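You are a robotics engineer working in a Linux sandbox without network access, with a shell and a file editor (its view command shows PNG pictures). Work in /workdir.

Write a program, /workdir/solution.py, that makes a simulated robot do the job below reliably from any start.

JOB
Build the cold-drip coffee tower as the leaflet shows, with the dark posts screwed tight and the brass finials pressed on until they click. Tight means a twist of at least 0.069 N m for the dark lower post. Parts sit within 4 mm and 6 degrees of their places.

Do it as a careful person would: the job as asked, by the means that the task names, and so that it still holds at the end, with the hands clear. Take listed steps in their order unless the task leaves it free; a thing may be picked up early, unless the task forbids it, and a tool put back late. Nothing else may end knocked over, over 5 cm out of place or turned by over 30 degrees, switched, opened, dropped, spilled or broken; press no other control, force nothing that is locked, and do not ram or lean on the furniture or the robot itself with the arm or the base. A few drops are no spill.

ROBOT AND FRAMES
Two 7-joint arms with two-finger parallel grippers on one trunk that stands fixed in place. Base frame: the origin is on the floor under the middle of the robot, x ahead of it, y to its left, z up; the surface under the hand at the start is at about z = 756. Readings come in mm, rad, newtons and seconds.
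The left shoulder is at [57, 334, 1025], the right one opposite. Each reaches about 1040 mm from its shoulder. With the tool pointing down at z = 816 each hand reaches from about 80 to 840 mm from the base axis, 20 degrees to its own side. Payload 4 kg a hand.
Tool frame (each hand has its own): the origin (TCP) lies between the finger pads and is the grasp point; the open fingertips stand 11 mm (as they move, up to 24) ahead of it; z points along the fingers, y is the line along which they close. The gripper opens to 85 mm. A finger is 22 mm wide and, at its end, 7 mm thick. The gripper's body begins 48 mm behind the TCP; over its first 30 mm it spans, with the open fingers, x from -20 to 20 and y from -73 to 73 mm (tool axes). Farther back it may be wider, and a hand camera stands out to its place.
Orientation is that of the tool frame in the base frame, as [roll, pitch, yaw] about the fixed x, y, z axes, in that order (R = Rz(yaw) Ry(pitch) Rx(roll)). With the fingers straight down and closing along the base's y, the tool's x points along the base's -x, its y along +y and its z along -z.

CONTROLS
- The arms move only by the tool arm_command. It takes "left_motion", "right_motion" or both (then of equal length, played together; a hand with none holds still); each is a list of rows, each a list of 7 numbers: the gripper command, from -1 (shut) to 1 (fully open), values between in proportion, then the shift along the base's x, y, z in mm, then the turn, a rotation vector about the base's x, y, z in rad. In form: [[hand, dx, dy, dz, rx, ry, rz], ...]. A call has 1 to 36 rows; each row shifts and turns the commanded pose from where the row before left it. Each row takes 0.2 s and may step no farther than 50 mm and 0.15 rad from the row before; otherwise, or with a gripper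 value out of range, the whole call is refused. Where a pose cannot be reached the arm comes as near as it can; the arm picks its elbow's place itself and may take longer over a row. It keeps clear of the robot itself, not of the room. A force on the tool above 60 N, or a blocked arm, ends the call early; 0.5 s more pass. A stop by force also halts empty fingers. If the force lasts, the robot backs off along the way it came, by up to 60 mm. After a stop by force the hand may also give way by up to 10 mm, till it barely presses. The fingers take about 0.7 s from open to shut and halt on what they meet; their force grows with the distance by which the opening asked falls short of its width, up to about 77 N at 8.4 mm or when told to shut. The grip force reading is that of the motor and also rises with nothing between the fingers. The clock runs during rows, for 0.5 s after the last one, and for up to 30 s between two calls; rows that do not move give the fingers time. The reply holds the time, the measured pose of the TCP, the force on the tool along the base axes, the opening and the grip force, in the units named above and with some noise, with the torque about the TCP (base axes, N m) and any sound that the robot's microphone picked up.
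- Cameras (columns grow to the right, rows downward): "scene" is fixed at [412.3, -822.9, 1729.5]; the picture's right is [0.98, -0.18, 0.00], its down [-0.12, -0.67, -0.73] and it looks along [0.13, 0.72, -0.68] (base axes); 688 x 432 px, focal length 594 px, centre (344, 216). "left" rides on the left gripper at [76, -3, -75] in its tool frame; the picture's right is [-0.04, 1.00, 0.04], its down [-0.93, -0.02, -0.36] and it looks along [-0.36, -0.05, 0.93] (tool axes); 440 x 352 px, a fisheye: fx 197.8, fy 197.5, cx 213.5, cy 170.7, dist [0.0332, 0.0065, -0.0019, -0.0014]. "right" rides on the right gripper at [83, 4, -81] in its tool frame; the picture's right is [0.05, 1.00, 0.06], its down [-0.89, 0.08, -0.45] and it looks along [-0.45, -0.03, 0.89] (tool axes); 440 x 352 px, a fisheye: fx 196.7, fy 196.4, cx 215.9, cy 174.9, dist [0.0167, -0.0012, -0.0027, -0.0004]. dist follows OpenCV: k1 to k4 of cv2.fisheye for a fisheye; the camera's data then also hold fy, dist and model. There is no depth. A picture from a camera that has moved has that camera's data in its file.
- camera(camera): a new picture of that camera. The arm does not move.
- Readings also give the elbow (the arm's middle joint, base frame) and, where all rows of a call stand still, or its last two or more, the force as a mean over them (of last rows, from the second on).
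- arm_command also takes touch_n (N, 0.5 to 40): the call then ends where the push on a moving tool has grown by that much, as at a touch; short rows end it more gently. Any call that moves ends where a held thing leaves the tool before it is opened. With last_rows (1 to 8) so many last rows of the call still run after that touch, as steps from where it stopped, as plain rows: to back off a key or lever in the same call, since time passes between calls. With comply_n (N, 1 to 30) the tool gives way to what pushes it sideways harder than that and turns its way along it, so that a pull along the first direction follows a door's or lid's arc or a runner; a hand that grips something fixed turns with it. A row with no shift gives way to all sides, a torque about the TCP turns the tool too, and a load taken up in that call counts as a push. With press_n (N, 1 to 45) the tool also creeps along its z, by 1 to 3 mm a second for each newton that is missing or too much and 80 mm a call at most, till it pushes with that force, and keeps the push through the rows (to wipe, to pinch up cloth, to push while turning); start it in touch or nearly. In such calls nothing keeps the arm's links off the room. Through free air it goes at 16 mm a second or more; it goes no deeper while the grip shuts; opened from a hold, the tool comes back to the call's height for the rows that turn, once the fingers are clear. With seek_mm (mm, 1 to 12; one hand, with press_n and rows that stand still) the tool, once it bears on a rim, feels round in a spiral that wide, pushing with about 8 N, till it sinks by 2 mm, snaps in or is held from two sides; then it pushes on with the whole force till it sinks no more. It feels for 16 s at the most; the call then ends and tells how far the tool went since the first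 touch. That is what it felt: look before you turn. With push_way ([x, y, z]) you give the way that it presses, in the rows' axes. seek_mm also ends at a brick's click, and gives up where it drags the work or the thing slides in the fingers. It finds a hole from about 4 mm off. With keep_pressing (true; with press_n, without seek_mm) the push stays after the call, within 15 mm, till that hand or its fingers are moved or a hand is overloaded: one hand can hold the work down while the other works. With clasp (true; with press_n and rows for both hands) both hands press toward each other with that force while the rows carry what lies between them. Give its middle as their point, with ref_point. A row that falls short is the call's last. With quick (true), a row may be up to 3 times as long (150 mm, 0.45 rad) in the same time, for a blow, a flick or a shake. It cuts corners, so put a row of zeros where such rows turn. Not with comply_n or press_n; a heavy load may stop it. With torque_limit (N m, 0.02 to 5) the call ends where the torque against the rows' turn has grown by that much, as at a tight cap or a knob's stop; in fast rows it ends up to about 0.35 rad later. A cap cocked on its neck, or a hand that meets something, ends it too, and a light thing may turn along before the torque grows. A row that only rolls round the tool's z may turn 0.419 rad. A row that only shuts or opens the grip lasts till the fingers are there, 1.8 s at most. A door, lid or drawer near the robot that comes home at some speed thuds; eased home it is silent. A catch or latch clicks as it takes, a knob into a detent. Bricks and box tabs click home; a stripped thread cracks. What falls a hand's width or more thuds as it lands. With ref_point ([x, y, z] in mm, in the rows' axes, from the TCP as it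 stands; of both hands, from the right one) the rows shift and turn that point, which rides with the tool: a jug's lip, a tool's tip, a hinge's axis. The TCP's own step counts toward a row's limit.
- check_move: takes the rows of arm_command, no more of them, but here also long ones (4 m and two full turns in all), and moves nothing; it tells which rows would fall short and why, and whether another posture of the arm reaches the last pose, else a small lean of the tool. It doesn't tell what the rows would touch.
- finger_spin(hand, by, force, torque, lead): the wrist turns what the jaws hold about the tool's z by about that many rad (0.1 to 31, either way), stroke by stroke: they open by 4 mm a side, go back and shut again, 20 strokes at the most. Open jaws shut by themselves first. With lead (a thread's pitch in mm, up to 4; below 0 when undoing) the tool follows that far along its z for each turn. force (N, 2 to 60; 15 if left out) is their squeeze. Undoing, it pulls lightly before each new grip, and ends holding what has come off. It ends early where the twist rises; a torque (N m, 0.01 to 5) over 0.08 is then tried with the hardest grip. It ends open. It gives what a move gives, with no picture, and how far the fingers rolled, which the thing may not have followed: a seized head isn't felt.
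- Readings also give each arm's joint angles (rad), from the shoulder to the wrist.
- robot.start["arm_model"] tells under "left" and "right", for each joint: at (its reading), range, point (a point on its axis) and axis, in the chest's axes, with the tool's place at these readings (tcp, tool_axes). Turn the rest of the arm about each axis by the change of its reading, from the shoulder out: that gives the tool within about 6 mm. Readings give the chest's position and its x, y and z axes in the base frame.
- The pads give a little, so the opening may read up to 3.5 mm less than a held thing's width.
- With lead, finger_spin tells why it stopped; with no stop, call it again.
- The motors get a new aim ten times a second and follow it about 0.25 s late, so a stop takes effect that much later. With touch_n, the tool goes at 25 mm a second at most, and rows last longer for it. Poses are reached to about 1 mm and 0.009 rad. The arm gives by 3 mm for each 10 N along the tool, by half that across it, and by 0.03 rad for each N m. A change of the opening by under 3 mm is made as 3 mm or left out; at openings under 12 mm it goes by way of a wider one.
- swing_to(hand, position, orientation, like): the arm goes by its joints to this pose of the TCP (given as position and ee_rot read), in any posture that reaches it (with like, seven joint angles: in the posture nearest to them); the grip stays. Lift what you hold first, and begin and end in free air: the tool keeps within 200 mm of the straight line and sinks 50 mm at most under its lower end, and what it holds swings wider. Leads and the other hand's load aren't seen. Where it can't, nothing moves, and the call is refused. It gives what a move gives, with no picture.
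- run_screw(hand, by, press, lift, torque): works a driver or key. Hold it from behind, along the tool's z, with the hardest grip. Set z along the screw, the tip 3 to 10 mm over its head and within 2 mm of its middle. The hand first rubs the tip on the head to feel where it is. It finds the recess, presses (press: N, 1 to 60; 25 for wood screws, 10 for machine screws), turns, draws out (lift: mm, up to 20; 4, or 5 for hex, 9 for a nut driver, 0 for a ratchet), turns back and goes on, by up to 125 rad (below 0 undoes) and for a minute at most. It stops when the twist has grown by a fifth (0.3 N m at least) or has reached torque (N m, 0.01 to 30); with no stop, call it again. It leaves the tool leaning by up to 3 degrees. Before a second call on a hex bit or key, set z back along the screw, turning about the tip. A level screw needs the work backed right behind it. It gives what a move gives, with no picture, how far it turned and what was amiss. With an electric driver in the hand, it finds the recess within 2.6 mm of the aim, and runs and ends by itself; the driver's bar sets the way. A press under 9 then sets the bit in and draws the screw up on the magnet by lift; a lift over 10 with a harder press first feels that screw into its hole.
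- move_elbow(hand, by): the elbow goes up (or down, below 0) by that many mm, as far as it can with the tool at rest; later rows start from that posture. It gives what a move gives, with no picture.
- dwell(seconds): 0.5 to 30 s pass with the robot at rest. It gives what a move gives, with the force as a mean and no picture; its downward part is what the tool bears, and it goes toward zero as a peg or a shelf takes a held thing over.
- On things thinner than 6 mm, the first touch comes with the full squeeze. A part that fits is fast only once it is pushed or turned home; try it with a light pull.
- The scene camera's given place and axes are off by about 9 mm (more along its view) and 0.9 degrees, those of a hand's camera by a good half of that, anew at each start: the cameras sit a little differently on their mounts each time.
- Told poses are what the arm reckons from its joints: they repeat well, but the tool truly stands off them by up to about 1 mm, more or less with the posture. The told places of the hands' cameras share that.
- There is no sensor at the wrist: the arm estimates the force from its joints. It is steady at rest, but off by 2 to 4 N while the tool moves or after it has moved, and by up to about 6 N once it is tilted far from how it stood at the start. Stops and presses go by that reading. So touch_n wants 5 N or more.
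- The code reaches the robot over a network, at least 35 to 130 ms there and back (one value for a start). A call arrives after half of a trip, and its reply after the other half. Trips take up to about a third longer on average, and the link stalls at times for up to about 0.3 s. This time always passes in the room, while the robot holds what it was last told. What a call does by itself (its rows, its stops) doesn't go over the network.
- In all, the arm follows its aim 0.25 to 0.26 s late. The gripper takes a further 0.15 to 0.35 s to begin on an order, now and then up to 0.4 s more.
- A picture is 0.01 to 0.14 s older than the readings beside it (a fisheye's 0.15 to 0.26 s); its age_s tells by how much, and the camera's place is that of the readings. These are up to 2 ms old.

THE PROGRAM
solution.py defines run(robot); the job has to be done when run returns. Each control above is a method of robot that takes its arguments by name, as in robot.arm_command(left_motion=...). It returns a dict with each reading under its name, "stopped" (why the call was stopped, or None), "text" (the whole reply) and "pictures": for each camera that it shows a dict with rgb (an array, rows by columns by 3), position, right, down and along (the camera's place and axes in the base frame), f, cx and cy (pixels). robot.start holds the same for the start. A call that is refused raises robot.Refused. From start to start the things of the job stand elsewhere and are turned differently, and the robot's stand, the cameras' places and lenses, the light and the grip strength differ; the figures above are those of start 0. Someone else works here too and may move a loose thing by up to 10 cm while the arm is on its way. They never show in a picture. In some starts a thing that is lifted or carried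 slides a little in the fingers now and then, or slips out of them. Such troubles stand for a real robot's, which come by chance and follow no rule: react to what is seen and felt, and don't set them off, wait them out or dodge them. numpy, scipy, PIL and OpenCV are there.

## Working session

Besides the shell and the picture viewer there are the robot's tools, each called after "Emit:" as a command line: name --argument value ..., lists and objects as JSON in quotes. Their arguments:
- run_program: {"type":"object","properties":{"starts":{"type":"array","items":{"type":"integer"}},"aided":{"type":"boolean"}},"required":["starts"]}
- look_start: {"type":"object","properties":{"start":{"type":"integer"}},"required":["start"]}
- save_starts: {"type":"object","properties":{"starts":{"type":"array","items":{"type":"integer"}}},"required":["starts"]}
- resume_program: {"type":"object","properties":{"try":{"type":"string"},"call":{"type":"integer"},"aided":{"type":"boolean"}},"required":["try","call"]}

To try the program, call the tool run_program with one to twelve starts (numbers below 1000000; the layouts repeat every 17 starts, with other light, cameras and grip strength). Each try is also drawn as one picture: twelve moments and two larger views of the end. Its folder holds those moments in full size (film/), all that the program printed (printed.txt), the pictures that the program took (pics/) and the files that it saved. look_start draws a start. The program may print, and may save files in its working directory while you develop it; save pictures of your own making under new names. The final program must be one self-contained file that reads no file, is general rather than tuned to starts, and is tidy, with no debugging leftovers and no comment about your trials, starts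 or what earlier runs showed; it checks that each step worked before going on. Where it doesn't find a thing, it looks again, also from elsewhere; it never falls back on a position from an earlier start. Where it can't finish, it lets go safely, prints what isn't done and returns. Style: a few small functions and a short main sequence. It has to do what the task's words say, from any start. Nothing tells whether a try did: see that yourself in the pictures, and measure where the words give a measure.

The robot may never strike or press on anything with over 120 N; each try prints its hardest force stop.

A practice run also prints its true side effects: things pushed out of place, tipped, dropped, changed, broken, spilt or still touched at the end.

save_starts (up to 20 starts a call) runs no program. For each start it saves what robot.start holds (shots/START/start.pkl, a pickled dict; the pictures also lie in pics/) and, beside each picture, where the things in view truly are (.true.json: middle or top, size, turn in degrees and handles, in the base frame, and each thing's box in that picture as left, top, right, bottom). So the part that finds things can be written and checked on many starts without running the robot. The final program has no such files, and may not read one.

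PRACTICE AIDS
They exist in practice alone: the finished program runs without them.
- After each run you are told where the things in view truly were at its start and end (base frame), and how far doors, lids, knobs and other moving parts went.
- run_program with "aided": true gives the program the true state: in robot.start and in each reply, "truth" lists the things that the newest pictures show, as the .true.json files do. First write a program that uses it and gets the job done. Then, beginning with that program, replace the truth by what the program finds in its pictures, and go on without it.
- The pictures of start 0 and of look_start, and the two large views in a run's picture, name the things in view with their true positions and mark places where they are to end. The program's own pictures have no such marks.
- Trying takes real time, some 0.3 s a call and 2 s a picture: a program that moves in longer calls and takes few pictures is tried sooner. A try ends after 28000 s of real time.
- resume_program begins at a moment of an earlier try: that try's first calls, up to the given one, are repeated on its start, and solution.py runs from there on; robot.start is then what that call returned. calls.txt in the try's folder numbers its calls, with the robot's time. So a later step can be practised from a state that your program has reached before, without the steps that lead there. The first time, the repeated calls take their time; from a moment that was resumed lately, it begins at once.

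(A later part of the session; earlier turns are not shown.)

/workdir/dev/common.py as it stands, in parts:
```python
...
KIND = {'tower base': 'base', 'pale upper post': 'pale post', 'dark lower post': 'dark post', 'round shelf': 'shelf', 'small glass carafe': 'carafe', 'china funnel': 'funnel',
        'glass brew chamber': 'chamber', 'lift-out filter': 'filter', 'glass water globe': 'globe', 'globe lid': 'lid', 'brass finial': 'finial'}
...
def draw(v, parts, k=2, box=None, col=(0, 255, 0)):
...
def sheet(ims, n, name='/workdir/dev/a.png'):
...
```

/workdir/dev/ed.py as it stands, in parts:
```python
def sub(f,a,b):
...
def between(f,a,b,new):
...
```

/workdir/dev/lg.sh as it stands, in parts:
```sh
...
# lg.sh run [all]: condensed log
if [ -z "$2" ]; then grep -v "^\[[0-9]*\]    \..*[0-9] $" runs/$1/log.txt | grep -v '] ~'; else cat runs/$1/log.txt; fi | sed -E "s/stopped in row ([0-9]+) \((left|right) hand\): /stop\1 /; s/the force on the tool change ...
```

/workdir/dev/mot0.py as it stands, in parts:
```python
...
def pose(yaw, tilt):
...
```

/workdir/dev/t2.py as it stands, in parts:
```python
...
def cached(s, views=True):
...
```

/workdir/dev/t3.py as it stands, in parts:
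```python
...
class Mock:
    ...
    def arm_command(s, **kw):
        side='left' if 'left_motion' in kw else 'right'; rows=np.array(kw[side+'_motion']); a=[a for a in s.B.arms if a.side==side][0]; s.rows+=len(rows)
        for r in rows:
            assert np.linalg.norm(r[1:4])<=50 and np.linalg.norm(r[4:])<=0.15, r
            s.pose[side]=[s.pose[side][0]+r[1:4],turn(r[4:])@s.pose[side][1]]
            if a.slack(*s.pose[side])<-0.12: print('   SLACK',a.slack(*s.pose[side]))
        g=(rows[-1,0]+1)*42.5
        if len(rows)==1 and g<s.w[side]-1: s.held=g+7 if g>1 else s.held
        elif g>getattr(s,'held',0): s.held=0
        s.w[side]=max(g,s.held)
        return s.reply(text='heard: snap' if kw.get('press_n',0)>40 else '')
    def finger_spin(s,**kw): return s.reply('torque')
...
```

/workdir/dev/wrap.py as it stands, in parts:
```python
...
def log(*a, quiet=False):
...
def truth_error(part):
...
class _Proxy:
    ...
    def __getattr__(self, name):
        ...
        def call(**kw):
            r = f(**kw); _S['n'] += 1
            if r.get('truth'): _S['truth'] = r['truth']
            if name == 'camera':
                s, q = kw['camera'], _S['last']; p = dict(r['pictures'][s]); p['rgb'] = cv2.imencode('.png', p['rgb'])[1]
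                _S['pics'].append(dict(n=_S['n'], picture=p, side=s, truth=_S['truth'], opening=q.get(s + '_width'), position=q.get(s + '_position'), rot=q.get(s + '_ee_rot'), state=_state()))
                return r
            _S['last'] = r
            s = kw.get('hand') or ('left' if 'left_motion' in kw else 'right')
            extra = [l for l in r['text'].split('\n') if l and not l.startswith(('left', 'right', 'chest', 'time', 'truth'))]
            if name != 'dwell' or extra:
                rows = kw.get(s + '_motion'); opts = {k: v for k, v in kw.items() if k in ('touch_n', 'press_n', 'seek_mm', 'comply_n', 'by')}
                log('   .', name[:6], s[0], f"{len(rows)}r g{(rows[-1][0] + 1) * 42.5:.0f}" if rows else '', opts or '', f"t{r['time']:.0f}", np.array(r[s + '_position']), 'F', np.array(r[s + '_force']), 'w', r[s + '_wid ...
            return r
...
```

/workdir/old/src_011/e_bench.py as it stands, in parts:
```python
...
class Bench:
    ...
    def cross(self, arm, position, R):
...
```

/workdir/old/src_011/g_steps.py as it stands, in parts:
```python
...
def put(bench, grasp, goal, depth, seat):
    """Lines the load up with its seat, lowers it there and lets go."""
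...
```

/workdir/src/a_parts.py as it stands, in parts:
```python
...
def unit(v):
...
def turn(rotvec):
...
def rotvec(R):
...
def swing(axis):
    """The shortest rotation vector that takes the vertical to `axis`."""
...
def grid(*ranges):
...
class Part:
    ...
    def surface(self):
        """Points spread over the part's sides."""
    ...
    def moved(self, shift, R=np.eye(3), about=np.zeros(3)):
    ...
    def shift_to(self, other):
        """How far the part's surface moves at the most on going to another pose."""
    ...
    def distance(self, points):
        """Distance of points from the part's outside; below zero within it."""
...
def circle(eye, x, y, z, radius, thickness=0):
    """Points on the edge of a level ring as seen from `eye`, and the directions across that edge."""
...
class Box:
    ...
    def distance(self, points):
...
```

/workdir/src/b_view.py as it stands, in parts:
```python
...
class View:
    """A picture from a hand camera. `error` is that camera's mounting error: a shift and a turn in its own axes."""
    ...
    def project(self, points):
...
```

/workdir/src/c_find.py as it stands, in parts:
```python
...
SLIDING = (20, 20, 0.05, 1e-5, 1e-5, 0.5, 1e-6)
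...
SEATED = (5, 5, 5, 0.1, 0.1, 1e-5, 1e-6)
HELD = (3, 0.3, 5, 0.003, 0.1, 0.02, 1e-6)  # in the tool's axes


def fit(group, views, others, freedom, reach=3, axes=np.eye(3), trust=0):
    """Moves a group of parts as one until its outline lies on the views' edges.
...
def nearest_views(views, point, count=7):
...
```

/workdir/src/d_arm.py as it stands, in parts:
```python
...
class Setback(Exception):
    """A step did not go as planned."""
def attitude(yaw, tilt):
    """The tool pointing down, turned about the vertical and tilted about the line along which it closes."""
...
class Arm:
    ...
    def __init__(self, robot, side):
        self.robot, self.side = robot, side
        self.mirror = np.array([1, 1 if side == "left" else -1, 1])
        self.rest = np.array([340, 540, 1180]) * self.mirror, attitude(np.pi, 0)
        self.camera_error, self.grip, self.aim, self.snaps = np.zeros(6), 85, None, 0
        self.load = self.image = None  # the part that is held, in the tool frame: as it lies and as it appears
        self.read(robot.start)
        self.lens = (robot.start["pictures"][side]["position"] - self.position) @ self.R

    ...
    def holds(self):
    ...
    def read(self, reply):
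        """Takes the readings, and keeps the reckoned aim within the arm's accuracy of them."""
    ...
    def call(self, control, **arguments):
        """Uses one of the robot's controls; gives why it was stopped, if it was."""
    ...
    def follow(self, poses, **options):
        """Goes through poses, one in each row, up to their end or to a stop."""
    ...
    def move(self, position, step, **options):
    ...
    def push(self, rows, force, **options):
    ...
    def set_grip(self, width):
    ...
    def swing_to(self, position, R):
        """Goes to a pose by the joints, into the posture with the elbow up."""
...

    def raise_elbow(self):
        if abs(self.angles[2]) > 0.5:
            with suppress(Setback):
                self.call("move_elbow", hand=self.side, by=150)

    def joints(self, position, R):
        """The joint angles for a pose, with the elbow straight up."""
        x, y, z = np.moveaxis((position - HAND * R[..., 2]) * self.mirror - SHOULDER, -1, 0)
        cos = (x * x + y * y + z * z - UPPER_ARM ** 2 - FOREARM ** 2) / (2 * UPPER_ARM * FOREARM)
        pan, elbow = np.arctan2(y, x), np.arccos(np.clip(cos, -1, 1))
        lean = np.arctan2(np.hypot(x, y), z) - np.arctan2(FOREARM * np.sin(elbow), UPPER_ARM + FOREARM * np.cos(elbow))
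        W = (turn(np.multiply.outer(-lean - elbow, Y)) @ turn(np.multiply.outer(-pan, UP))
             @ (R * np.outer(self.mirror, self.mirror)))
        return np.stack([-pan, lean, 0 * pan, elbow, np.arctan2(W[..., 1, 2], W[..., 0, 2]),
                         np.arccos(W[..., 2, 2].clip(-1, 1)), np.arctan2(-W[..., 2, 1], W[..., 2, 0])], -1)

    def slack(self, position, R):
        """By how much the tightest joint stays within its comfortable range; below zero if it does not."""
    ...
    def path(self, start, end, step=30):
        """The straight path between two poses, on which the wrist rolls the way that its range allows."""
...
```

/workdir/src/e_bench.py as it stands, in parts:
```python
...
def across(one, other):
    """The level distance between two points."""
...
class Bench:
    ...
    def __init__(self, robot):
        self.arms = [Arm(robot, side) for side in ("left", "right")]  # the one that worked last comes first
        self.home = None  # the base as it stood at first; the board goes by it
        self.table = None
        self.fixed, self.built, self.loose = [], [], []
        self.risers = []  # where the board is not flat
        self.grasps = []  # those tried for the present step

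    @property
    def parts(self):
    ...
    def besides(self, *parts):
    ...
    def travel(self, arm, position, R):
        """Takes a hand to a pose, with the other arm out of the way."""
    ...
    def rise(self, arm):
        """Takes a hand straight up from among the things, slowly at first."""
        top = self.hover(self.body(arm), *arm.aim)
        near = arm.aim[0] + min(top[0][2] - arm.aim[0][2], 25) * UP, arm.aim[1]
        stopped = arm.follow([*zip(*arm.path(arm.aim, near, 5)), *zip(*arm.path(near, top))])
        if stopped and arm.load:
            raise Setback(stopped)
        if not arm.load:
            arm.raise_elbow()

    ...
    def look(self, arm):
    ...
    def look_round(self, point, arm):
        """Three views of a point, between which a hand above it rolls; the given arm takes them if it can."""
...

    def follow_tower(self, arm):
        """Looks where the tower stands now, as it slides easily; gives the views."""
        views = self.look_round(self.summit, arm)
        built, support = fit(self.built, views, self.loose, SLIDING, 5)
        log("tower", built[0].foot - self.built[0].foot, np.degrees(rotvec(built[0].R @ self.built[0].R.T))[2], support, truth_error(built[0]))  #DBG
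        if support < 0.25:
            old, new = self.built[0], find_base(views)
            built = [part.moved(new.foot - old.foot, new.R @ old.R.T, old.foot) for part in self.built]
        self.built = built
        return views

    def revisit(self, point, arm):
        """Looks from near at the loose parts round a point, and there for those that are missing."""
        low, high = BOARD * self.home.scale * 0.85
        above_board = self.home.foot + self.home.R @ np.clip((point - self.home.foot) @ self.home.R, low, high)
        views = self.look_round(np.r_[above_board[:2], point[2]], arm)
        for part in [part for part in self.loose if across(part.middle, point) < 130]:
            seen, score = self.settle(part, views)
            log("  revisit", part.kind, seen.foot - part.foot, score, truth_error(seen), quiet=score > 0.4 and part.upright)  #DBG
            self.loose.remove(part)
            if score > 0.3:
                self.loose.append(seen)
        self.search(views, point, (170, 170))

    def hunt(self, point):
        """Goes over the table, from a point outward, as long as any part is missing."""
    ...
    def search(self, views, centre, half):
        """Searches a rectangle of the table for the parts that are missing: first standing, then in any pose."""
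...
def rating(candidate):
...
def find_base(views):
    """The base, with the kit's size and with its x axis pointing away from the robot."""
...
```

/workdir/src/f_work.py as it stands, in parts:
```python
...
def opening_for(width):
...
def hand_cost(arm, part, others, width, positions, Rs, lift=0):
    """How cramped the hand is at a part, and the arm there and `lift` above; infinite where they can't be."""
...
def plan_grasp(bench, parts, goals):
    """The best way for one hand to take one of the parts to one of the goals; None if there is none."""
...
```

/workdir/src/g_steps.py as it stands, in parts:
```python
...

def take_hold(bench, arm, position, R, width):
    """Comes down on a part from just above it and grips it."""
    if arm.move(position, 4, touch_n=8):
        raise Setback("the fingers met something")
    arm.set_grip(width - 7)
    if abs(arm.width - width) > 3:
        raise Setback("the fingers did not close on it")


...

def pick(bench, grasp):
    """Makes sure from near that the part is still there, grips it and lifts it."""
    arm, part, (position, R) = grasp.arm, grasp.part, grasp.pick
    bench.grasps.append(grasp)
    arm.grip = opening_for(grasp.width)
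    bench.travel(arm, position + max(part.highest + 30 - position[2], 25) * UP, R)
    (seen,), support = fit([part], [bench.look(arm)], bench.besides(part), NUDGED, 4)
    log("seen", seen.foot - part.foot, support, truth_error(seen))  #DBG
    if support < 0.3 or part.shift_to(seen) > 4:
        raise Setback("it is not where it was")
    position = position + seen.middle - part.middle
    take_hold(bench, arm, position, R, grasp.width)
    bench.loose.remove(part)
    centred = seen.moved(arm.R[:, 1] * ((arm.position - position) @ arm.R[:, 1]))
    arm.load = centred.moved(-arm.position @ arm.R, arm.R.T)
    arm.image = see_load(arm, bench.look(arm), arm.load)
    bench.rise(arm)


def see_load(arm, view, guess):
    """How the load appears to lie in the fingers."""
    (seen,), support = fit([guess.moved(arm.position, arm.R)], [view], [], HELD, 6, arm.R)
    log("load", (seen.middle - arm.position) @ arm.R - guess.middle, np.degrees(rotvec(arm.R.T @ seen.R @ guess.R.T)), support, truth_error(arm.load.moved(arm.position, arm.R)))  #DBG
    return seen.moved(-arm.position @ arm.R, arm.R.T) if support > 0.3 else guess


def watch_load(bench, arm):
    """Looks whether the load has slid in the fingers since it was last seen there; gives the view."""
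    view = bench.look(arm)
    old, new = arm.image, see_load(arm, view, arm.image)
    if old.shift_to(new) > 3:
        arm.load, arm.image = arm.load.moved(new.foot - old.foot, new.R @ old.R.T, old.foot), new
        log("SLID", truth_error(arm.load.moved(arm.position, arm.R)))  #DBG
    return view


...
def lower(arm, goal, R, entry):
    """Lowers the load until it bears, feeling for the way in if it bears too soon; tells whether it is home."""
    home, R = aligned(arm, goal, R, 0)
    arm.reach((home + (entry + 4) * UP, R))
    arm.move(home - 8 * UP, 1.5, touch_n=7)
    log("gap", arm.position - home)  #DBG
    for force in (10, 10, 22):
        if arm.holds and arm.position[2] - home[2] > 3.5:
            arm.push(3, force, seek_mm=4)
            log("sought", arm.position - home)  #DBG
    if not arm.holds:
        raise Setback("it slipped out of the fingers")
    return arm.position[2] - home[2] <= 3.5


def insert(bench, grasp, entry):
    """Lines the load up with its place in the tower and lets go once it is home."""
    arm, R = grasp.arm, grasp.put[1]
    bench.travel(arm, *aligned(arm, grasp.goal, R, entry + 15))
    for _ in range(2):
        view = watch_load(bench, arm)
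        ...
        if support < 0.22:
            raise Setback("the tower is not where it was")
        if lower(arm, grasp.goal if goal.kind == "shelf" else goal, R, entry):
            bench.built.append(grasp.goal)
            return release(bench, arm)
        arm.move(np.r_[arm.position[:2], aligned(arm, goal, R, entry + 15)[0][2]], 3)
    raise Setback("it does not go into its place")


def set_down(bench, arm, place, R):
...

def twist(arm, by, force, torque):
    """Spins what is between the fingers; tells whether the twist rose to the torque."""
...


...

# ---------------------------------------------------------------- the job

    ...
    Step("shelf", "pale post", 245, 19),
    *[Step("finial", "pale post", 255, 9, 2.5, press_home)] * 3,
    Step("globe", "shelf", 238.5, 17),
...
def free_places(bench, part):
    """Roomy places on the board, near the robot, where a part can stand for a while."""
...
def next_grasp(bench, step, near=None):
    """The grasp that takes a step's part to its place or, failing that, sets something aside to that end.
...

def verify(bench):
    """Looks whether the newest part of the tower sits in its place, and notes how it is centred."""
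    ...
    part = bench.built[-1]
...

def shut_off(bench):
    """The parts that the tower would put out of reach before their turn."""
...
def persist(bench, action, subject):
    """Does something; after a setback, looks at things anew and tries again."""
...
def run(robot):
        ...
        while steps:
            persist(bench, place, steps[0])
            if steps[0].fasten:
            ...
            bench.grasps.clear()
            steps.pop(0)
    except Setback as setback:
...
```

Emit:
resume_program --try "015_start9" --call 121 --aided true

```text
start 9: the program ran to its end; ended at 633 s after 18 calls; force stops 0; side effects: tower low is still touched; picture: runs/016_start9/film.png
truly, at the start (base frame, mm): tower base middle [615.0, 54.0, 786.0], turned -85.0 degrees; pale upper post middle [605.0, -133.0, 834.0], turned -92.0 degrees; pale upper post middle [621.0, -183.0, 834.0], turned -77.0 degrees; pale upper post middle [590.0, -239.0, 834.0], turned 175.0 degrees; round shelf middle [689.0, 243.0, 785.0], turned -85.0 degrees; round shelf middle [526.0, 349.0, 785.0], turned -127.0 degrees; small glass carafe middle [511.0, 198.0, 808.0], turned -85.0 degrees; china funnel middle [805.0, -147.0, 781.0], turned 120.0 degrees; glass brew chamber middle [838.0, -65.0, 801.0], turned 86.0 degrees; lift-out filter middle [661.0, -155.0, 816.0], turned -7.0 degrees; glass water globe middle [711.0, 397.0, 814.0], turned -85.0 degrees; globe lid middle [743.0, -279.0, 783.0], turned 36.0 degrees; dark lower post middle [531.0, -131.0, 842.0], turned -90.0 degrees; brass finial middle [713.0, -219.0, 781.0], turned -94.0 degrees; dark lower post middle [520.0, -185.0, 842.0], turned 86.0 degrees; brass finial middle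 [726.0, -113.0, 781.0], turned 61.0 degrees
truly, at the end (base frame, mm): tower base middle [617.0, 52.0, 786.0], turned -98.0 degrees; pale upper post middle [605.0, -133.0, 834.0], turned -92.0 degrees; pale upper post middle [621.0, -183.0, 834.0], turned -77.0 degrees; pale upper post middle [591.0, -239.0, 834.0], turned 175.0 degrees; round shelf middle [690.0, 243.0, 785.0], turned -85.0 degrees; round shelf middle [526.0, 349.0, 785.0], turned -127.0 degrees; small glass carafe middle [511.0, 198.0, 808.0], turned -85.0 degrees; china funnel middle [805.0, -147.0, 781.0], turned 120.0 degrees; glass brew chamber middle [838.0, -65.0, 801.0], turned 86.0 degrees; lift-out filter middle [661.0, -156.0, 816.0], turned -7.0 degrees; glass water globe middle [711.0, 397.0, 814.0], turned -85.0 degrees; globe lid middle [743.0, -279.0, 783.0], turned 36.0 degrees; dark lower post middle [593.0, 111.0, 863.0], turned -175.0 degrees; brass finial middle [713.0, -219.0, 781.0], turned -94.0 degrees; dark lower post middle [578.0, 3.0, 863.0], turned -126.0 degrees; brass finial middle [726.0, -113.0, 781.0], turned 61.0 degrees
spin [617.0, 53.0] -97.0 post -170.0 q7 94.7 [591.6, 110.3, 897.3] [0.2, 0.3, -0.6] -0.04 the twist at the wrist rose to 609
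grip [617.0, 53.0] -97.0 post -170.0 q7 94.7 [591.4, 110.5, 897.3] [-0.4, 0.6, 0.2] -0.03  610
press [617.0, 53.0] -97.0 post -174.0 q7 97.5 [591.4, 110.5, 897.3] [-1.4, 0.8, 0.7] 0.01 stopped in row 11 (left hand): 613
press [617.0, 53.0] -97.0 post -174.0 q7 97.6 [591.5, 110.4, 897.2] [-2.5, 1.4, 0.9] -0.01 stopped in row 8 (left hand):  615
press [617.0, 53.0] -97.0 post -174.0 q7 97.7 [591.4, 110.3, 897.1] [-1.3, -0.2, -0.5] -0.06 stopped in row 9 (left hand):  618
open [617.0, 53.0] -97.0 post -174.0 q7 97.7 [591.7, 110.1, 896.5] [-1.0, 0.6, -1.5] 0.01  619
grip [617.0, 53.0] -97.0 post -174.0 q7 97.7 [591.5, 110.3, 896.7] [-1.9, 0.8, -1.0] 0.0  620
plain [617.0, 53.0] -97.0 post -174.0 q7 98.0 [591.5, 110.3, 896.7] [-1.0, 0.0, -2.0] 0.07 stopped in row 3 (left hand):  622
plain [617.0, 53.0] -97.0 post -174.0 q7 98.1 [591.5, 110.4, 896.8] [-0.9, -0.1, -1.8] 0.1 stopped in row 2 (left hand):  625
free [617.0, 52.0] -98.0 post -175.0 q7 99.3 [591.8, 110.6, 896.8] [-0.4, -0.7, -1.5] 0.34  629
free [617.0, 52.0] -98.0 post -175.0 q7 101.2 [591.9, 110.4, 896.9] [0.2, -0.9, -1.7] 0.32  630
free [617.0, 52.0] -98.0 post -175.0 q7 102.8 [592.0, 110.4, 896.9] [1.5, 0.5, -0.9] 0.23  631
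free [617.0, 52.0] -98.0 post -175.0 q7 104.8 [591.7, 110.2, 896.9] [0.9, 0.8, -0.6] 0.3  632
free [617.0, 52.0] -98.0 post -175.0 q7 106.6 [591.5, 110.1, 896.9] [-0.6, 0.5, -0.5] 0.3  633
```

```bash
cd /workdir && cat >> dev/common.py <<'E'
def load_run(name):
    return pickle.load(open(f'/workdir/runs/{name}/views.pkl', 'rb'))
def view_of(p):
    pic = dict(p['picture']); pic['rgb'] = cv2.imdecode(pic['rgb'], 1)
    return View(pic, (np.array(p['position']), Rotation.from_euler('xyz', p['rot']).as_matrix()), p['opening'], p['state']['error'][p['side']])
def truth_of(p, part):
    c = [t for t in p['truth'] if KIND.get(t['name']) == part.kind]
    t = min(c, key=lambda t: np.linalg.norm(t['centre'] - part.middle), default=None)
    return t if t and np.linalg.norm(t['centre'] - part.middle) < 30 else None
E
cat > dev/t4.py <<'E'
# in-hand fit variants on recorded runs
from common import *
def variants(v, guess):
    p, R = v.tool; y = R[:, 1]; down = unit(UP - y * y[2]); G = np.array([np.cross(y, down), y, down]).T
    for fr, ax, reach in ((HELD, R, 6), ((0.15, 0.3, 5, 0.003, 0.1, 0.02, 1e-6), G, 6), ((0.05, 0.3, 5, 0.003, 0.003, 0.003, 1e-6), G, 6), ((0.05, 0.3, 5, 0.003, 0.003, 0.003, 1e-6), G, 9)):
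        yield fr, ax, reach
rows = []
for name in sys.argv[1:]:
    last = None
    for p in load_run(name):
        L = p['state'] and p['state']['load'][p['side']]
        if not L: last = None; continue
        v = view_of(p); pos, R = v.tool
        if last is None: load = Part(**L); images = [load] * 4
        t = truth_of(p, load.moved(pos, R)); tt = t and (np.array(t['centre']) - pos) @ R
        new = []; out = []
        for g, (fr, ax, reach) in zip(images, variants(v, load)):
            (s,), sup = fit([g.moved(pos, R)], [v], [], fr, reach, ax); s = s.moved(-pos @ R, R.T); new.append(s); out += [g.shift_to(s), sup]
        if last is not None:
            d = np.linalg.norm(tt - last[0]) if t and last[0] is not None else np.nan
            rows.append(out)
            if max(out[::2]) > 2.2 or d > 2: print(name[4:], p['n'], load.kind, np.round(d, 1), np.array(out))
        images = new; last = [tt]
print(len(rows), np.percentile(rows, [50, 90], axis=0))
E
cd dev && python t4.py 015_start{0,3,9,12}
```

```text
start0 106 dark post 1.1 [2.33 0.47 2.36 0.45 0.56 0.45 0.55 0.45]
start0 211 funnel 1.0 [0.92 0.45 0.58 0.43 0.09 0.43 4.66 0.42]
start0 242 shelf 3.7 [6.18 0.55 6.18 0.54 2.55 0.33 3.56 0.37]
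start0 292 filter 0.6 [0.85 0.4  3.19 0.42 1.24 0.35 1.61 0.33]
start0 478 finial 0.9 [1.25 0.36 2.81 0.36 2.76 0.36 2.73 0.35]
start3 65 dark post 1.2 [4.58 0.45 3.35 0.4  0.23 0.4  0.24 0.4 ]
start3 106 dark post 1.0 [1.73 0.45 0.78 0.45 0.54 0.44 3.85 0.41]
start9 215 funnel 1.3 [0.89 0.59 2.33 0.59 1.89 0.49 9.26 0.46]
start9 348 pale post 0.7 [1.43 0.41 4.04 0.36 3.67 0.34 3.71 0.34]
start9 431 finial nan [1.58 0.3  5.88 0.32 3.64 0.3  3.61 0.27]
start9 462 finial 0.5 [4.96 0.3  2.67 0.31 1.21 0.18 1.18 0.18]
start9 559 lid 0.5 [1.35 0.52 1.04 0.51 1.48 0.49 2.27 0.5 ]
39 [[1.08 0.46 0.97 0.45 0.54 0.44 0.61 0.44]
 [1.99 0.58 3.22 0.58 2.02 0.54 3.63 0.54]]
```

```bash
cd /workdir/dev && cat > t5.py <<'E'
from common import *
ims = []
for name, ns in (('015_start9', (459, 462)), ('015_start3', (62, 65)), ('015_start0', (239, 242))):
    for p in load_run(name):
        if p['n'] in ns:
            v = view_of(p); L = Part(**p['state']['load'][p['side']]).moved(*v.tool)
            k = {'finial': 4, 'dark post': 2, 'shelf': 1}[L.kind]
            ims.append(draw(v, [L], k, (L.middle, 170)))
sheet([ims[i] for i in (0, 2, 4, 1, 3, 5)], 3)
E
python t5.py
```

```text
(no output)
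```

View /workdir/dev/a.png

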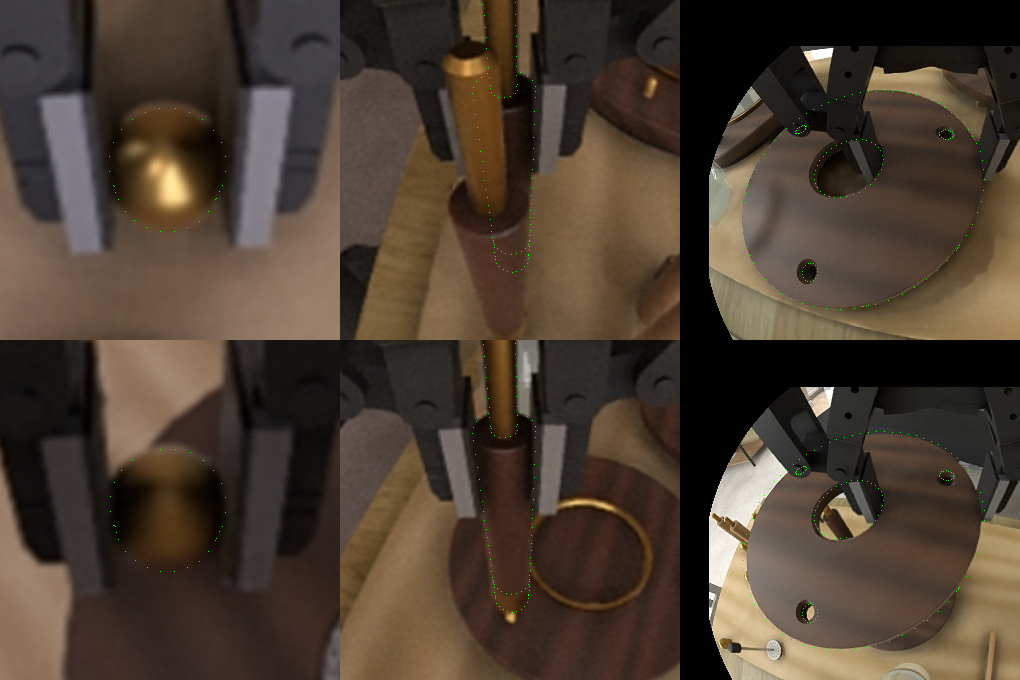

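```bash
cd /workdir/dev && cat > t4.py <<'E'
# in-hand fit variants on recorded runs
from common import *
VAR = [(HELD, 6), ((1.2, 0.15, 2, 0.002, 0.035, 0.015, 1e-6), 6), ((0.6, 0.1, 1.2, 0.001, 0.02, 0.01, 1e-6), 6), ((0.6, 0.1, 1.2, 0.001, 0.02, 0.01, 1e-6), 9), ((0.35, 0.1, 0.8, 0.001, 0.012, 0.01, 1e-6), 6)]
def see(v, g, others, fr, reach):
    pos, R = v.tool
    (s,), sup = fit([g.moved(pos, R)], [v], others, fr, reach, R); return s.moved(-pos @ R, R.T), sup
rows = []
for name in sys.argv[1:]:
    last = None
    for p in load_run(name):
        L = p['state'] and p['state']['load'][p['side']]
        if not L: last = None; continue
        v = view_of(p); pos, R = v.tool; others = [Part(**d) for d in p['state']['built'] + p['state']['loose']]
        if last is None: load = Part(**L); images = [see(v, load, others, *a)[0] for a in VAR]; last = 1; continue
        up = UP @ R; out = []
        for g, a in zip(images, VAR):
            o = []
            for start in (g, g.moved(5 * up), g.moved(0, turn(0.1 * Y), 12 * UP), g.moved(3 * X)):
                s, sup = see(v, start, others, *a); d = (s.foot - g.foot) @ R.T; o += [np.hypot(*d[:2]), abs(d[2])]
            out.append(o)
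        rows.append(out)
        if np.max(np.array(out)[1:, :2]) > 2.2: print(name[4:], p['n'], load.kind, np.array(out)[:, :2].ravel())
print(len(rows)); print(np.percentile(rows, 50, axis=0)); print(np.percentile(rows, 90, axis=0))
E
python t4.py 015_start{0,3,9,12}
```

```text
start0 211 funnel [0.52 0.76 0.39 0.59 0.19 0.42 0.91 3.19 0.07 0.23]
start0 242 shelf [0.72 3.49 0.5  3.45 0.48 3.21 0.46 3.26 0.43 2.86]
start3 65 dark post [2.47 0.38 5.91 0.26 2.17 0.14 2.29 0.2  0.87 0.1 ]
start9 65 dark post [0.54 1.02 0.36 0.06 0.28 0.25 4.2  1.59 0.28 0.21]
39
[[0.49 0.5  0.57 1.93 0.9  1.26 0.52 1.47]
 [0.38 0.46 0.49 2.24 4.65 0.93 0.47 1.72]
 [0.29 0.25 0.48 3.04 4.86 0.7  0.42 2.35]
 [0.3  0.3  0.48 2.95 2.58 0.86 0.47 2.67]
 [0.27 0.26 0.49 3.54 6.04 0.75 0.94 2.25]]
[[ 1.06  1.4   2.27  5.9  12.08  3.13  1.9   3.85]
 [ 0.78  0.97  1.94  4.56 11.03  1.81  2.36  3.31]
 [ 0.67  0.8   2.45  4.69  9.84  1.64  2.03  3.38]
 [ 0.82  1.01  2.66  4.7   9.4   1.98  2.75  3.46]
 [ 0.7   0.63  2.02  4.83  9.29  1.54  3.16  3.56]]
```

```bash
cd /workdir && cat > dev/sm.py <<'E'
# anomalies of runs: sm.py <run prefix> [starts]
import sys, re, glob, numpy as np
def nums(s): return [float(x) for x in re.findall(r'-?\d+\.?\d*(?:e-?\d+)?', s)]
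def short(l):
    l = re.sub(r"stopped in row (\d+) \((left|right) hand\): ", r"stop\1 ", l); l = re.sub(r"the (left|right) tool went since the first touch", "went", l)
    l = re.sub(r"'stops so far: \d+',? ?", "", l); l = re.sub(r" +", " ", l).replace("[ ", "[").replace(" ]", "]").replace("'", "").replace('arm_co ', '').replace('fingers rolled: ', '')
    return re.sub(r"; the commanded pose.*", "", l)[:170]
stats = {}
for d in sorted(glob.glob(f'/workdir/runs/{sys.argv[1]}_start*'), key=lambda d: int(d.split('start')[1])):
    if sys.argv[2:] and d.split('start')[1] not in sys.argv[2:]: continue
    out = []; kind = ''; shown = ''; q3 = q7 = 0; sets = 0
    for l in open(d + '/log.txt').read().split('\n'):
        m = re.match(r'\[(\d+)\] (~)? *(\S+) ?(.*)', l)
        if not m:
            if l: out.append(l[:150])
            continue
        n, quiet, tag, rest = m.groups(); body, _, T = rest.partition(' T'); v = nums(body); t = np.array(nums(T)[:3] or [0]); tilt = (nums(T)[3:] or [0])[0]; err = np.linalg.norm(t); bad = False
        if tag == '==': kind = rest.split(' tilt')[0] + ' t' + rest.split('tilt ')[1].split('.')[0]; bad = 'ASIDE' in rest or v[0] > 4.5 or v[1] > 40
        elif tag == '.':
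            q3 = max(q3, abs(nums(rest.split('q3')[1])[0]))
            if 'q7' in rest: q7 = max(q7, abs(nums(rest.split('q7')[1])[0]) * ('finger' not in rest))
            x = re.sub(r"'(stops so far|fingers rolled|strokes): [\d.]+'|'heard: snap'|'stopped: the twist[^']*'|\"stopped in row[^\"]*changed by as much[^\"]*\"|'stopped in row[^']*(torque|twist)[^']*'|[\[\], ]", '', rest[rest.index('q3'):].partition('[')[2])
            bad = bool(x)
        elif tag in ('SETBACK', 'SLID', 'sought', 'Traceback'): bad = True; sets += tag == 'SETBACK'
        elif tag in ('found', 'revisit'): bad = (not quiet and (v[-1] < 0.42 or err > 2 or tag == 'found' and int(n) > 56)) or err > 3.5
        elif tag == 'seen': bad = v[3] < 0.36 or err > 2.5
        elif tag == 'load': bad = err > 2.8 or tilt > 2 and 'chamber' not in kind or v[6] < 0.27
        elif tag == 'seat': bad = v[4] < 0.4 or err > 2.8
        elif tag == 'tower': bad = v[4] < 0.45 or err > 2.5 or abs(v[3]) > 3 or np.hypot(*v[:2]) > 4
        elif tag == 'placed': bad = v[5] > 3.8 or v[6] < 0.4 or err > 2.8 or tilt > 2
        elif tag == 'gap': bad = v[2] > 2.2 or v[2] < -3.2
        if tag in ('seen', 'load', 'seat', 'tower', 'placed') and err < 3: stats.setdefault(tag, []).append(v[-1])
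        if bad and sets < 7:
            if shown != kind: out.append('\n  <' + kind + '>'); shown = kind
            if tag != '==': out.append(short(l))
    print('##', d.split('start')[1], f'q3 {q3} q7 {q7} setbacks {sets}', '|'.join(out))
print({k: np.percentile(v, [0, 3, 50]).round(2).tolist() for k, v in stats.items()})
E
sed -i "s/'q3', r\[s + '_joint angles'\]\[2\],/'q3', r[s + '_joint angles'][2], 'q7', r[s + '_joint angles'][6], 'tz', r[s + '_torque'][2],/; s/'comply_n', 'by')/'comply_n', 'by', 'torque_limit')/" dev/wrap.py
python dev/sm.py 015 0
```

```text
## 0 q3 1.09 q7 0 setbacks 1 
  <shelf left 0.31 t0>|[242] load [-0.6 0.4 3.5] [0.1 -0.5 2.8] 0.55 T[-0. -1.8 -5.4]t1|[242] SLID T[0.3 -1.2 -1.9]t1|
  <pale post right 0.41 t30>|[337] seen [-0. 0.1 -0.] 0.24 T[1.4 0.1 0.2]|[337] SETBACK it is not where it was|
  <finial right 3.17 t30>|[535] . l 7r g33 t1761 [650.5 144.2 1074.6] F [0.4 -0.8 -1.1] w 31.7 0.0 q3 0.38 [stop7 the held thing left the tool
{'seen': [0.24, 0.31, 0.5], 'load': [0.34, 0.35, 0.47], 'seat': [0.59, 0.6, 0.68], 'tower': [0.57, 0.57, 0.62], 'placed': [0.44, 0.47, 0.6]}
```

View /workdir/runs/015_start0/film.png

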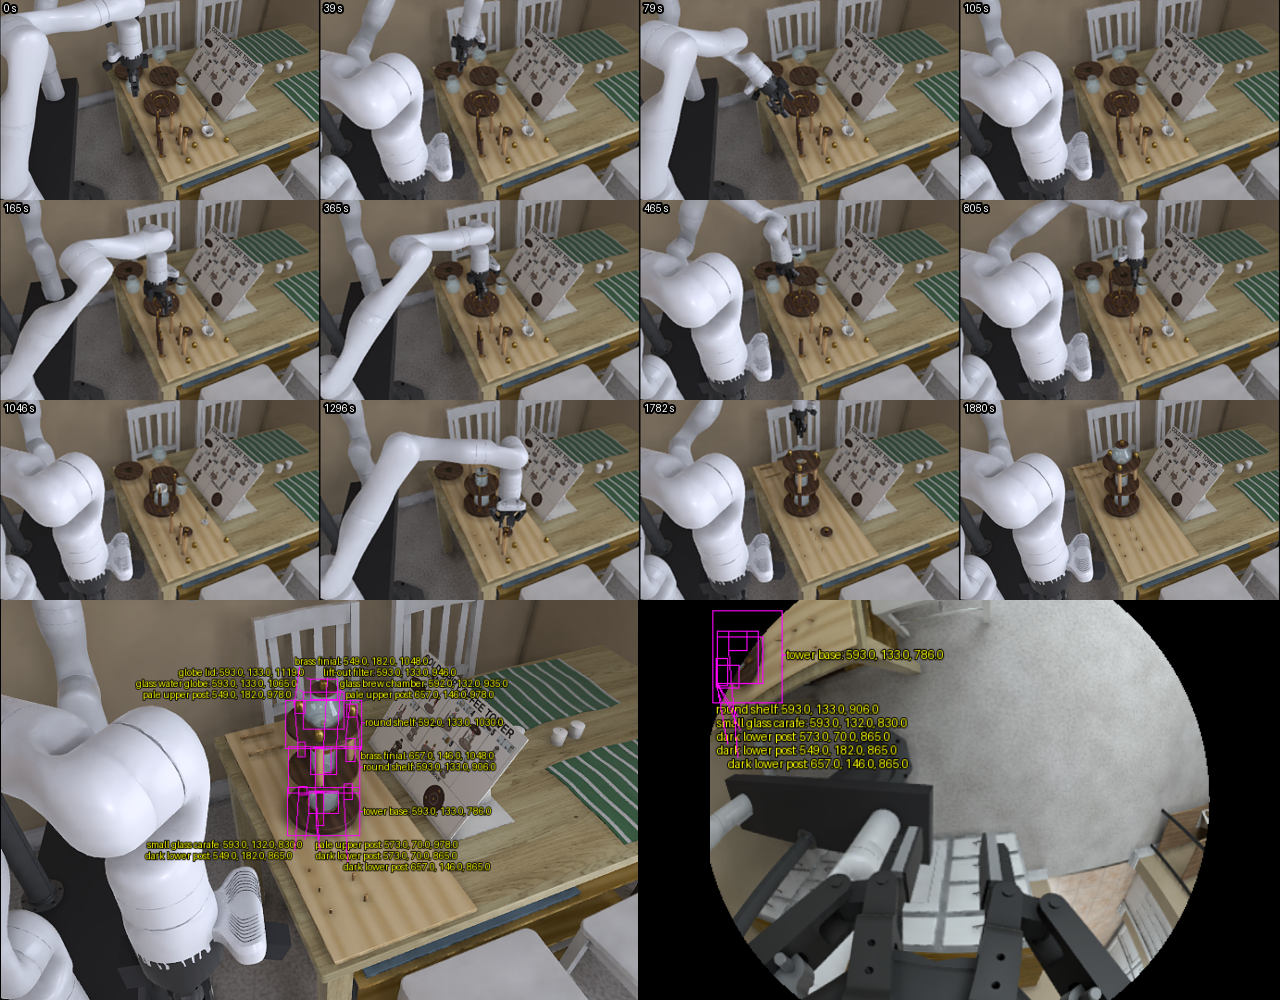

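```bash
cd /workdir && python - <<'E'
import pickle, numpy as np, glob
for s in range(17):
    try: d = pickle.load(open(f'shots/{s}/start.pkl','rb'))
    except Exception: continue
    print(s, np.round(d['pictures']['scene']['position']), end='; ')
E
ls runs/015_start0/film | head -30 | tr '\n' ' '
```

```text
0 [ 412. -823. 1730.]; 1 [ 486. -578. 1400.]; 2 [ 394.  669. 1425.]; 3 [ 306.  821. 1392.]; 4 [ 314. -576. 1482.]; 5 [  -8. -348. 1629.]; 6 [ 319.  772. 1566.]; 7 [  16.  707. 1398.]; 8 [ 438.  669. 1380.]; 9 [ 290. -662. 1404.]; 10 [ 268.  575. 1491.]; 11 [  34. -745. 1487.]; 12 [ 372.  844. 1414.]; 13 [ 385.  735. 1537.]; 14 [ 102. -870. 1724.]; 15 [  93. -784. 1530.]; 16 [ -61. -656. 1430.]; 00_0s.png 01_39s.png 02_79s.png 03_105s.png 04_165s.png 05_365s.png 06_465s.png 07_805s.png 08_1046s.png 09_1296s.png 10_1782s.png 11_1880s.png 
```

```bash
cd /workdir && cp -r src old/src_015 && python - <<'E'
import sys; sys.path.insert(0,'/workdir/dev')
from ed import *
import inspect, ed; print(inspect.getsource(ed))
E
```

```text
def sub(f,a,b):
    f='/workdir/src/'+f if '/' not in f else f
    s=open(f).read(); assert s.count(a)==1,(f,a,s.count(a)); open(f,'w').write(s.replace(a,b))
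def between(f,a,b,new):
    f='/workdir/src/'+f
    s=open(f).read(); i=s.index(a); j=s.index(b,i) if b else len(s); open(f,'w').write(s[:i]+new+s[j:])
```

```bash
cd /workdir && python - <<'E'
import sys; sys.path.insert(0,'/workdir/dev')
from ed import *
sub('d_arm.py','''        self.rest = np.array([340, 540, 1180]) * self.mirror, attitude(np.pi, 0)
        self.camera_error, self.grip, self.aim, self.snaps = np.zeros(6), 85, None, 0
''','''        scene = robot.start["pictures"]["scene"]
        rests = np.array([(340, 540, 1180), (215, 640, 1180)]) * self.mirror
        self.rest = min(rests, key=lambda rest: unit(rest + 100 * UP - scene["position"]) @ scene["along"]), attitude(np.pi, 0)
        self.grip = self.opening = 85  # the width that is asked for now, and the one at which the fingers let go
        self.camera_error, self.aim, self.snaps = np.zeros(6), None, 0
''')
between('d_arm.py','    def raise_elbow','    def joints','''    def unwind(self):
        """Rolls the wrist to the middle of its range."""
        position, R = self.aim
        self.follow([(position, R @ turn(-roll * self.mirror[1] * UP)) for roll in np.linspace(0, self.angles[6], 25)])

    def ease(self):
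        """Brings the elbow back up; an arm that has got contorted is raised and swung to rest."""
        with suppress(Setback):
            if abs(self.angles[2]) > 1.6:
                self.move(self.position + 150 * UP, 30)
                self.swing_to(*self.rest)
            elif abs(self.angles[2]) > 0.5:
                self.call("move_elbow", hand=self.side, by=150)

''')
sub('e_bench.py','arm.raise_elbow()','arm.ease()')
sub('e_bench.py','''        self.grasps = []  # those tried for the present step
''','''        self.grasps = []  # those tried for the present step
        self.inserted = False  # whether the present step's part is in the tower
''')
between('e_bench.py','    def follow_tower','    def revisit','''    def follow_tower(self, arm):
        """Looks where the tower stands now, as it slides and turns easily; gives the views."""
        views = self.look_round(self.summit, arm)
        finds, foot = [fit(self.built, views, self.loose, SLIDING, 5)], self.built[0].foot
        if rating(finds[0]) < 0.52:
            with suppress(Setback):
                shift = (find_base(views).foot - foot) * [1, 1, 0]
                finds += [fit([part.moved(shift, R, foot) for part in self.built], views, self.loose, SLIDING, 5)
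                          for R in turn(np.outer(np.arange(-1.5, 0.6, 0.15), UP))]
        built, support = max(finds, key=rating)
        log("tower", built[0].foot - self.built[0].foot, np.degrees(rotvec(built[0].R @ self.built[0].R.T))[2], support, truth_error(built[0]))  #DBG
        if support < 0.3:
            raise Setback("the tower does not look as it should")
        self.built = built
        return views

''')
sub('c_find.py',"HELD = (3, 0.3, 5, 0.003, 0.1, 0.02, 1e-6)  # in the tool's axes\n","")
between('g_steps.py','def take_hold','def pick','''def approach(bench, arm, position, R, width):
    arm.grip = arm.opening = opening_for(width)
    bench.travel(arm, position, R)


def take_hold(arm, position, width):
    """Comes down on a part from just above it and grips it."""
    if arm.move(position, 4, touch_n=8):
        raise Setback("the fingers met something")
    arm.set_grip(width - 7)
    if abs(arm.width - width) > 3:
        raise Setback("the fingers did not close on it")


def release(bench, arm):
    arm.load = None
    arm.set_grip(arm.opening)
    bench.rise(arm)


''')
sub('g_steps.py','''    arm.grip = opening_for(grasp.width)
    bench.travel(arm, position + max(part.highest + 30 - position[2], 25) * UP, R)
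''','''    approach(bench, arm, position + max(part.highest + 30 - position[2], 25) * UP, R, grasp.width)
''')
sub('g_steps.py','if support < 0.3 or part.shift_to(seen) > 4','if support < 0.23 or part.shift_to(seen) > 4')
sub('g_steps.py','take_hold(bench, arm, position, R, grasp.width)','take_hold(arm, position, grasp.width)')
sub('g_steps.py','see_load(arm, bench.look(arm), arm.load)','see_load(bench, arm, bench.look(arm), arm.load)')
sub('g_steps.py','see_load(arm, view, arm.image)','see_load(bench, arm, view, arm.image)')
sub('g_steps.py','''def see_load(arm, view, guess):
    """How the load appears to lie in the fingers."""
    (seen,), support = fit([guess.moved(arm.position, arm.R)], [view], [], HELD, 6, arm.R)
''','''def see_load(bench, arm, view, guess):
    """How the load appears to lie in the fingers, between which it can slide and swing."""
    freedom = 1.5, 0.2, 3, 0.003, guess.bulk / 800, 0.02, 1e-6
    (seen,), support = fit([guess.moved(arm.position, arm.R)], [view], bench.parts, freedom, 6, arm.R)
''')
sub('g_steps.py','return arm.position[2] - home[2] <= 3.5','return arm.position[2] - home[2] <= np.clip(0.55 * entry, 3.5, 8)')
sub('g_steps.py','''            bench.built.append(grasp.goal)
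''','''            bench.built.append(grasp.goal)
            bench.inserted = True
''')
between('g_steps.py','def twist','# ---------------------------------------------------------------- the job','''def spin(arm):
    """Spins what is between the fingers; tells whether it began to resist."""
    stopped = arm.call("finger_spin", hand=arm.side, by=31, force=20, torque=0.035, lead=1.5)
    arm.grip = arm.opening
    arm.unwind()
    return "torque" in stopped


def twist(arm, torque):
    """Turns the hand slowly, bearing down so that the base stays; tells whether the twist rose to the torque at once."""
    position, R = arm.aim
    poses = [(position, turn(-angle * UP) @ R) for angle in np.radians(np.arange(-5, 20).clip(0))]
    stopped = arm.follow(poses, press_n=15, torque_limit=torque)
    log("twist", np.degrees(rotvec(R @ arm.R.T)[2]), stopped)  #DBG
    return bool(re.search("torque|twist", stopped)) and rotvec(R @ arm.R.T)[2] < 0.06


def screw_tight(bench, post):
    """Spins a post down its stud, and tightens it until it has twice stood firm."""
    position, Rs, width = post.at(109 * UP), attitude(ROLLS, 0), 2 * post.radius
    arm = max(bench.arms, key=lambda arm: min(arm.slack(position + 75 * UP, Rs).max(), 0.15))
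    approach(bench, arm, position + 30 * UP, Rs[abs(arm.joints(position, Rs)[:, 6]).argmin()], width)
    take_hold(arm, position, width)
    if not any(spin(arm) for _ in range(4)):
        reject(bench, "it does not take the thread")
    arm.set_grip(0)
    if 2 not in itertools.accumulate(int(twist(arm, torque)) for torque in (0.14, 0.14, 0.14, 0.12, 0.1, 0.1)):
        raise Setback("it does not get tight")
    release(bench, arm)


def press_home(bench, finial):
    """Presses a finial down its pin until it clicks, unless it has done so on being put there."""
    if any(arm.snaps for arm in bench.arms):
        return
    grasp = plan_grasp(bench, [finial], [finial])
    if not grasp:
        raise Setback("no hand can get at it")
    arm, (position, R) = grasp.arm, grasp.pick
    bench.grasps.append(grasp)
    approach(bench, arm, position + 25 * UP, R, grasp.width)
    take_hold(arm, position + 3.5 * UP, grasp.width)
    arm.set_grip(0)
    for force in (14, 24, 34, 45):
        if not arm.snaps:
            arm.push(10, force)
    release(bench, arm)
    if not arm.snaps:
        raise Setback("it did not click")


''')
sub('g_steps.py','255, 9, 2.5, press_home','255.3, 8, 1.2, press_home')
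between('g_steps.py','def verify','def shut_off','''def reject(bench, why):
    """Counts the newest part of the tower as loose again."""
    bench.loose.append(bench.built.pop())
    bench.inserted = False
    raise Setback(why)


def verify(bench):
    """Looks whether the newest part of the tower sits in its place, and notes how it is centred."""
    views = bench.follow_tower(bench.arms[0])
    part = bench.built[-1]
    (seen,), support = fit([part], views, bench.besides(part), SEATED, 4)
    log("placed", seen.middle - part.middle, np.degrees(swing(seen.axis))[:2], part.shift_to(seen), support, truth_error(part))  #DBG
    if support < 0.28 or part.shift_to(seen) > 6:
        reject(bench, "it does not sit in its place")
    bench.built[-1] = part.moved(0.6 * (seen.middle - part.middle) * [1, 1, 0])


def fetch(bench, step):
    """Looks at a step's part from near, picks it up and puts it into the tower."""
    grasp = next_grasp(bench, step)
    if step.kind == "shelf" and grasp.arm is not bench.arms[0]:
        bench.follow_tower(grasp.arm)
    bench.revisit(grasp.part.middle, grasp.arm)
    bench.hunt(grasp.part.middle)
    grasp = next_grasp(bench, step, grasp.part.middle)
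    log("==", grasp.part.kind, grasp.arm.side, grasp.cost, "tilt", np.degrees(np.arccos(min(1, -grasp.put[1][2, 2]))), grasp.part.foot, grasp.goal.foot)  #DBG
    pick(bench, grasp)
    if across(grasp.goal.foot, bench.summit) > bench.built[0].radius:
        set_down(bench, grasp.arm, grasp.goal, grasp.put[1])
        raise Setback("no hand can bring it to its place")
    for arm in bench.arms:
        arm.snaps = 0
    insert(bench, grasp, (step.entry - step.proud) * bench.home.scale)


def add_part(bench, step):
    """Does one step, from where an earlier try at it has got to."""
    if not bench.inserted:
        fetch(bench, step)
    verify(bench)
    if step.fasten:
        part = bench.built[-1]
        step.fasten(bench, part)
        bench.built[-1] = replace(part, foot=np.r_[part.foot[:2], bench.built[0].at(step.height * UP)[2]])
        bench.follow_tower(bench.arms[0])


''')
between('g_steps.py','            persist(bench, place, steps[0])','            steps.pop(0)','''            bench.grasps, bench.inserted = [], False
            persist(bench, add_part, steps[0])
''')
E
sed -i "s/return s.reply(text='heard: snap' if kw.get('press_n',0)>40 else '')/return s.reply('torque' if 'torque_limit' in kw else None, text='heard: snap' if kw.get('press_n',0)>40 else '')/; s/        for r in rows:/        for r in rows[:6 if 'torque_limit' in kw else 99]:/" dev/t3.py
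cd dev && cat > t6.py <<'E'
from t2 import *
for s in (8, 16):
    B,*_=cached(s,False)
    p=[p for p in B.loose if p.kind=='finial' and not p.upright][0]
    print(s,p.middle,p.axis,p.lowest-B.table,(p.middle-B.home.foot)@B.home.R)
    for cost,w,pos,Rs in holds('finial',B.home.scale,False):
        seat=((9.5*UP*p.scale-pos[0])@Rs[0]); tilt=np.degrees(np.arctan2(-Rs[0][0,2],-Rs[0][2,2]))
        out=[]
        for place in [p]+free_places(B,p)[:2]:
            out.append(min(hand_cost(a,place,B.fixed+B.besides(p),w,place.foot+pos@place.R.T,place.R@Rs,166).min() for a in B.arms))
        if abs(tilt)>29: print(f'{tilt:.0f}',round(cost,1),np.round(out,1),end=' | ')
    print()
E
python t6.py
```

```text
8 [ 789.6  -425.27  770.83] [-0.92  0.38  0.  ] 0.0012508576018035455 [ 190.33 -295.8    -1.94]Traceback (most recent call last):
  File "/workdir/dev/t6.py", line 11, in <module>
    if abs(tilt)>29: print(f'{tilt:.0f}',round(cost,1),np.round(out,1),end=' | ')
                                         ~~~~~^^^^^^^^
TypeError: type numpy.ndarray doesn't define __round__ method
```

```bash
cd /workdir/dev && sed -i 's/round(cost,1)/round(cost[0],1),seat[[0,2]].round().astype(int)/; s/abs(tilt)>29/tilt>44 and seat[2]>16/' t6.py && python t6.py
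```

```text
8 [ 789.6  -425.27  770.83] [-0.92  0.38  0.  ] 0.0012508576018035455 [ 190.33 -295.8    -1.94]
75 1.4 [ 0 18] [inf inf inf] | 90 1.5 [ 0 18] [inf inf inf] | 45 1.1 [-4 20] [inf 2.6 2.3] | 60 1.2 [-4 20] [inf inf inf] | 90 1.8 [-4 20] [inf inf inf] | 75 2.0 [ 0 22] [inf inf inf] | 90 2.2 [ 0 22] [inf inf inf] | 45 3.4 [-3 21] [inf 2.5 2.2] | 60 3.6 [-3 20] [inf inf inf] | 60 3.9 [-7 21] [inf inf 1.7] | 75 3.9 [-8 21] [inf inf inf] | 90 4.1 [-8 20] [inf inf inf] | 45 4.1 [-3 24] [inf 1.6 1.5] | 60 4.3 [-3 23] [inf inf 2.4] | 75 4.5 [-4 23] [inf inf inf] | 90 4.7 [-4 22] [inf inf inf] | 
16 [ 338.31 -327.75  765.14] [-0.98  0.2  -0.  ] 0.004106742743942959 [-169.92 -227.59   -2.87]
75 1.4 [ 0 18] [inf inf inf] | 90 1.5 [ 0 18] [inf inf inf] | 45 1.0 [-4 19] [inf inf 1.8] | 60 1.2 [-4 19] [inf inf inf] | 90 1.8 [-4 20] [1.8 inf inf] | 75 2.0 [ 0 21] [inf inf inf] | 90 2.2 [ 0 22] [0.8 inf inf] | 45 3.4 [-3 21] [inf inf 1.7] | 60 3.6 [-3 20] [inf inf inf] | 60 3.9 [-7 21] [inf inf 2.1] | 75 3.9 [-8 21] [inf inf inf] | 90 4.1 [-8 20] [1.9 inf inf] | 45 4.1 [-3 24] [inf inf 0.9] | 60 4.3 [-3 23] [inf inf inf] | 75 4.5 [-4 23] [inf inf inf] | 90 4.7 [-4 22] [0.8 inf inf] | 
```

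```bash
cd /workdir/dev && cat > t5.py <<'E'
from t2 import *
ims=[]
for s in (8,16):
    B,V,T,tr=cached(s)
    p=[p for p in B.loose if p.kind=='finial' and not p.upright][0]; print(B.home.scale, B.fixed[0].distance(p.surface()).min())
    lo,hi=BOARD; edge=B.home.at(np.vstack([grid([lo[0],hi[0]],np.arange(lo[1],hi[1],6),[0]),grid(np.arange(lo[0],hi[0],6),[lo[1],hi[1]],[0])]))
    for v in nearest_views(V,p.middle,3):
        v.picture=dict(v.picture); im=draw(v,[p],5,(p.middle,170))
        for u in (v.project(edge)-v.project(p.middle))*5:
            cv2.circle(im,(int(170-u[0]),int(170-u[1])),1,(255,0,0),-1)
        ims.append(im)
sheet(ims,3)
E
python t5.py
```

```text
0.9833060235465338 7.13114350435518
0.9999907258389512 21.25192736552853
```

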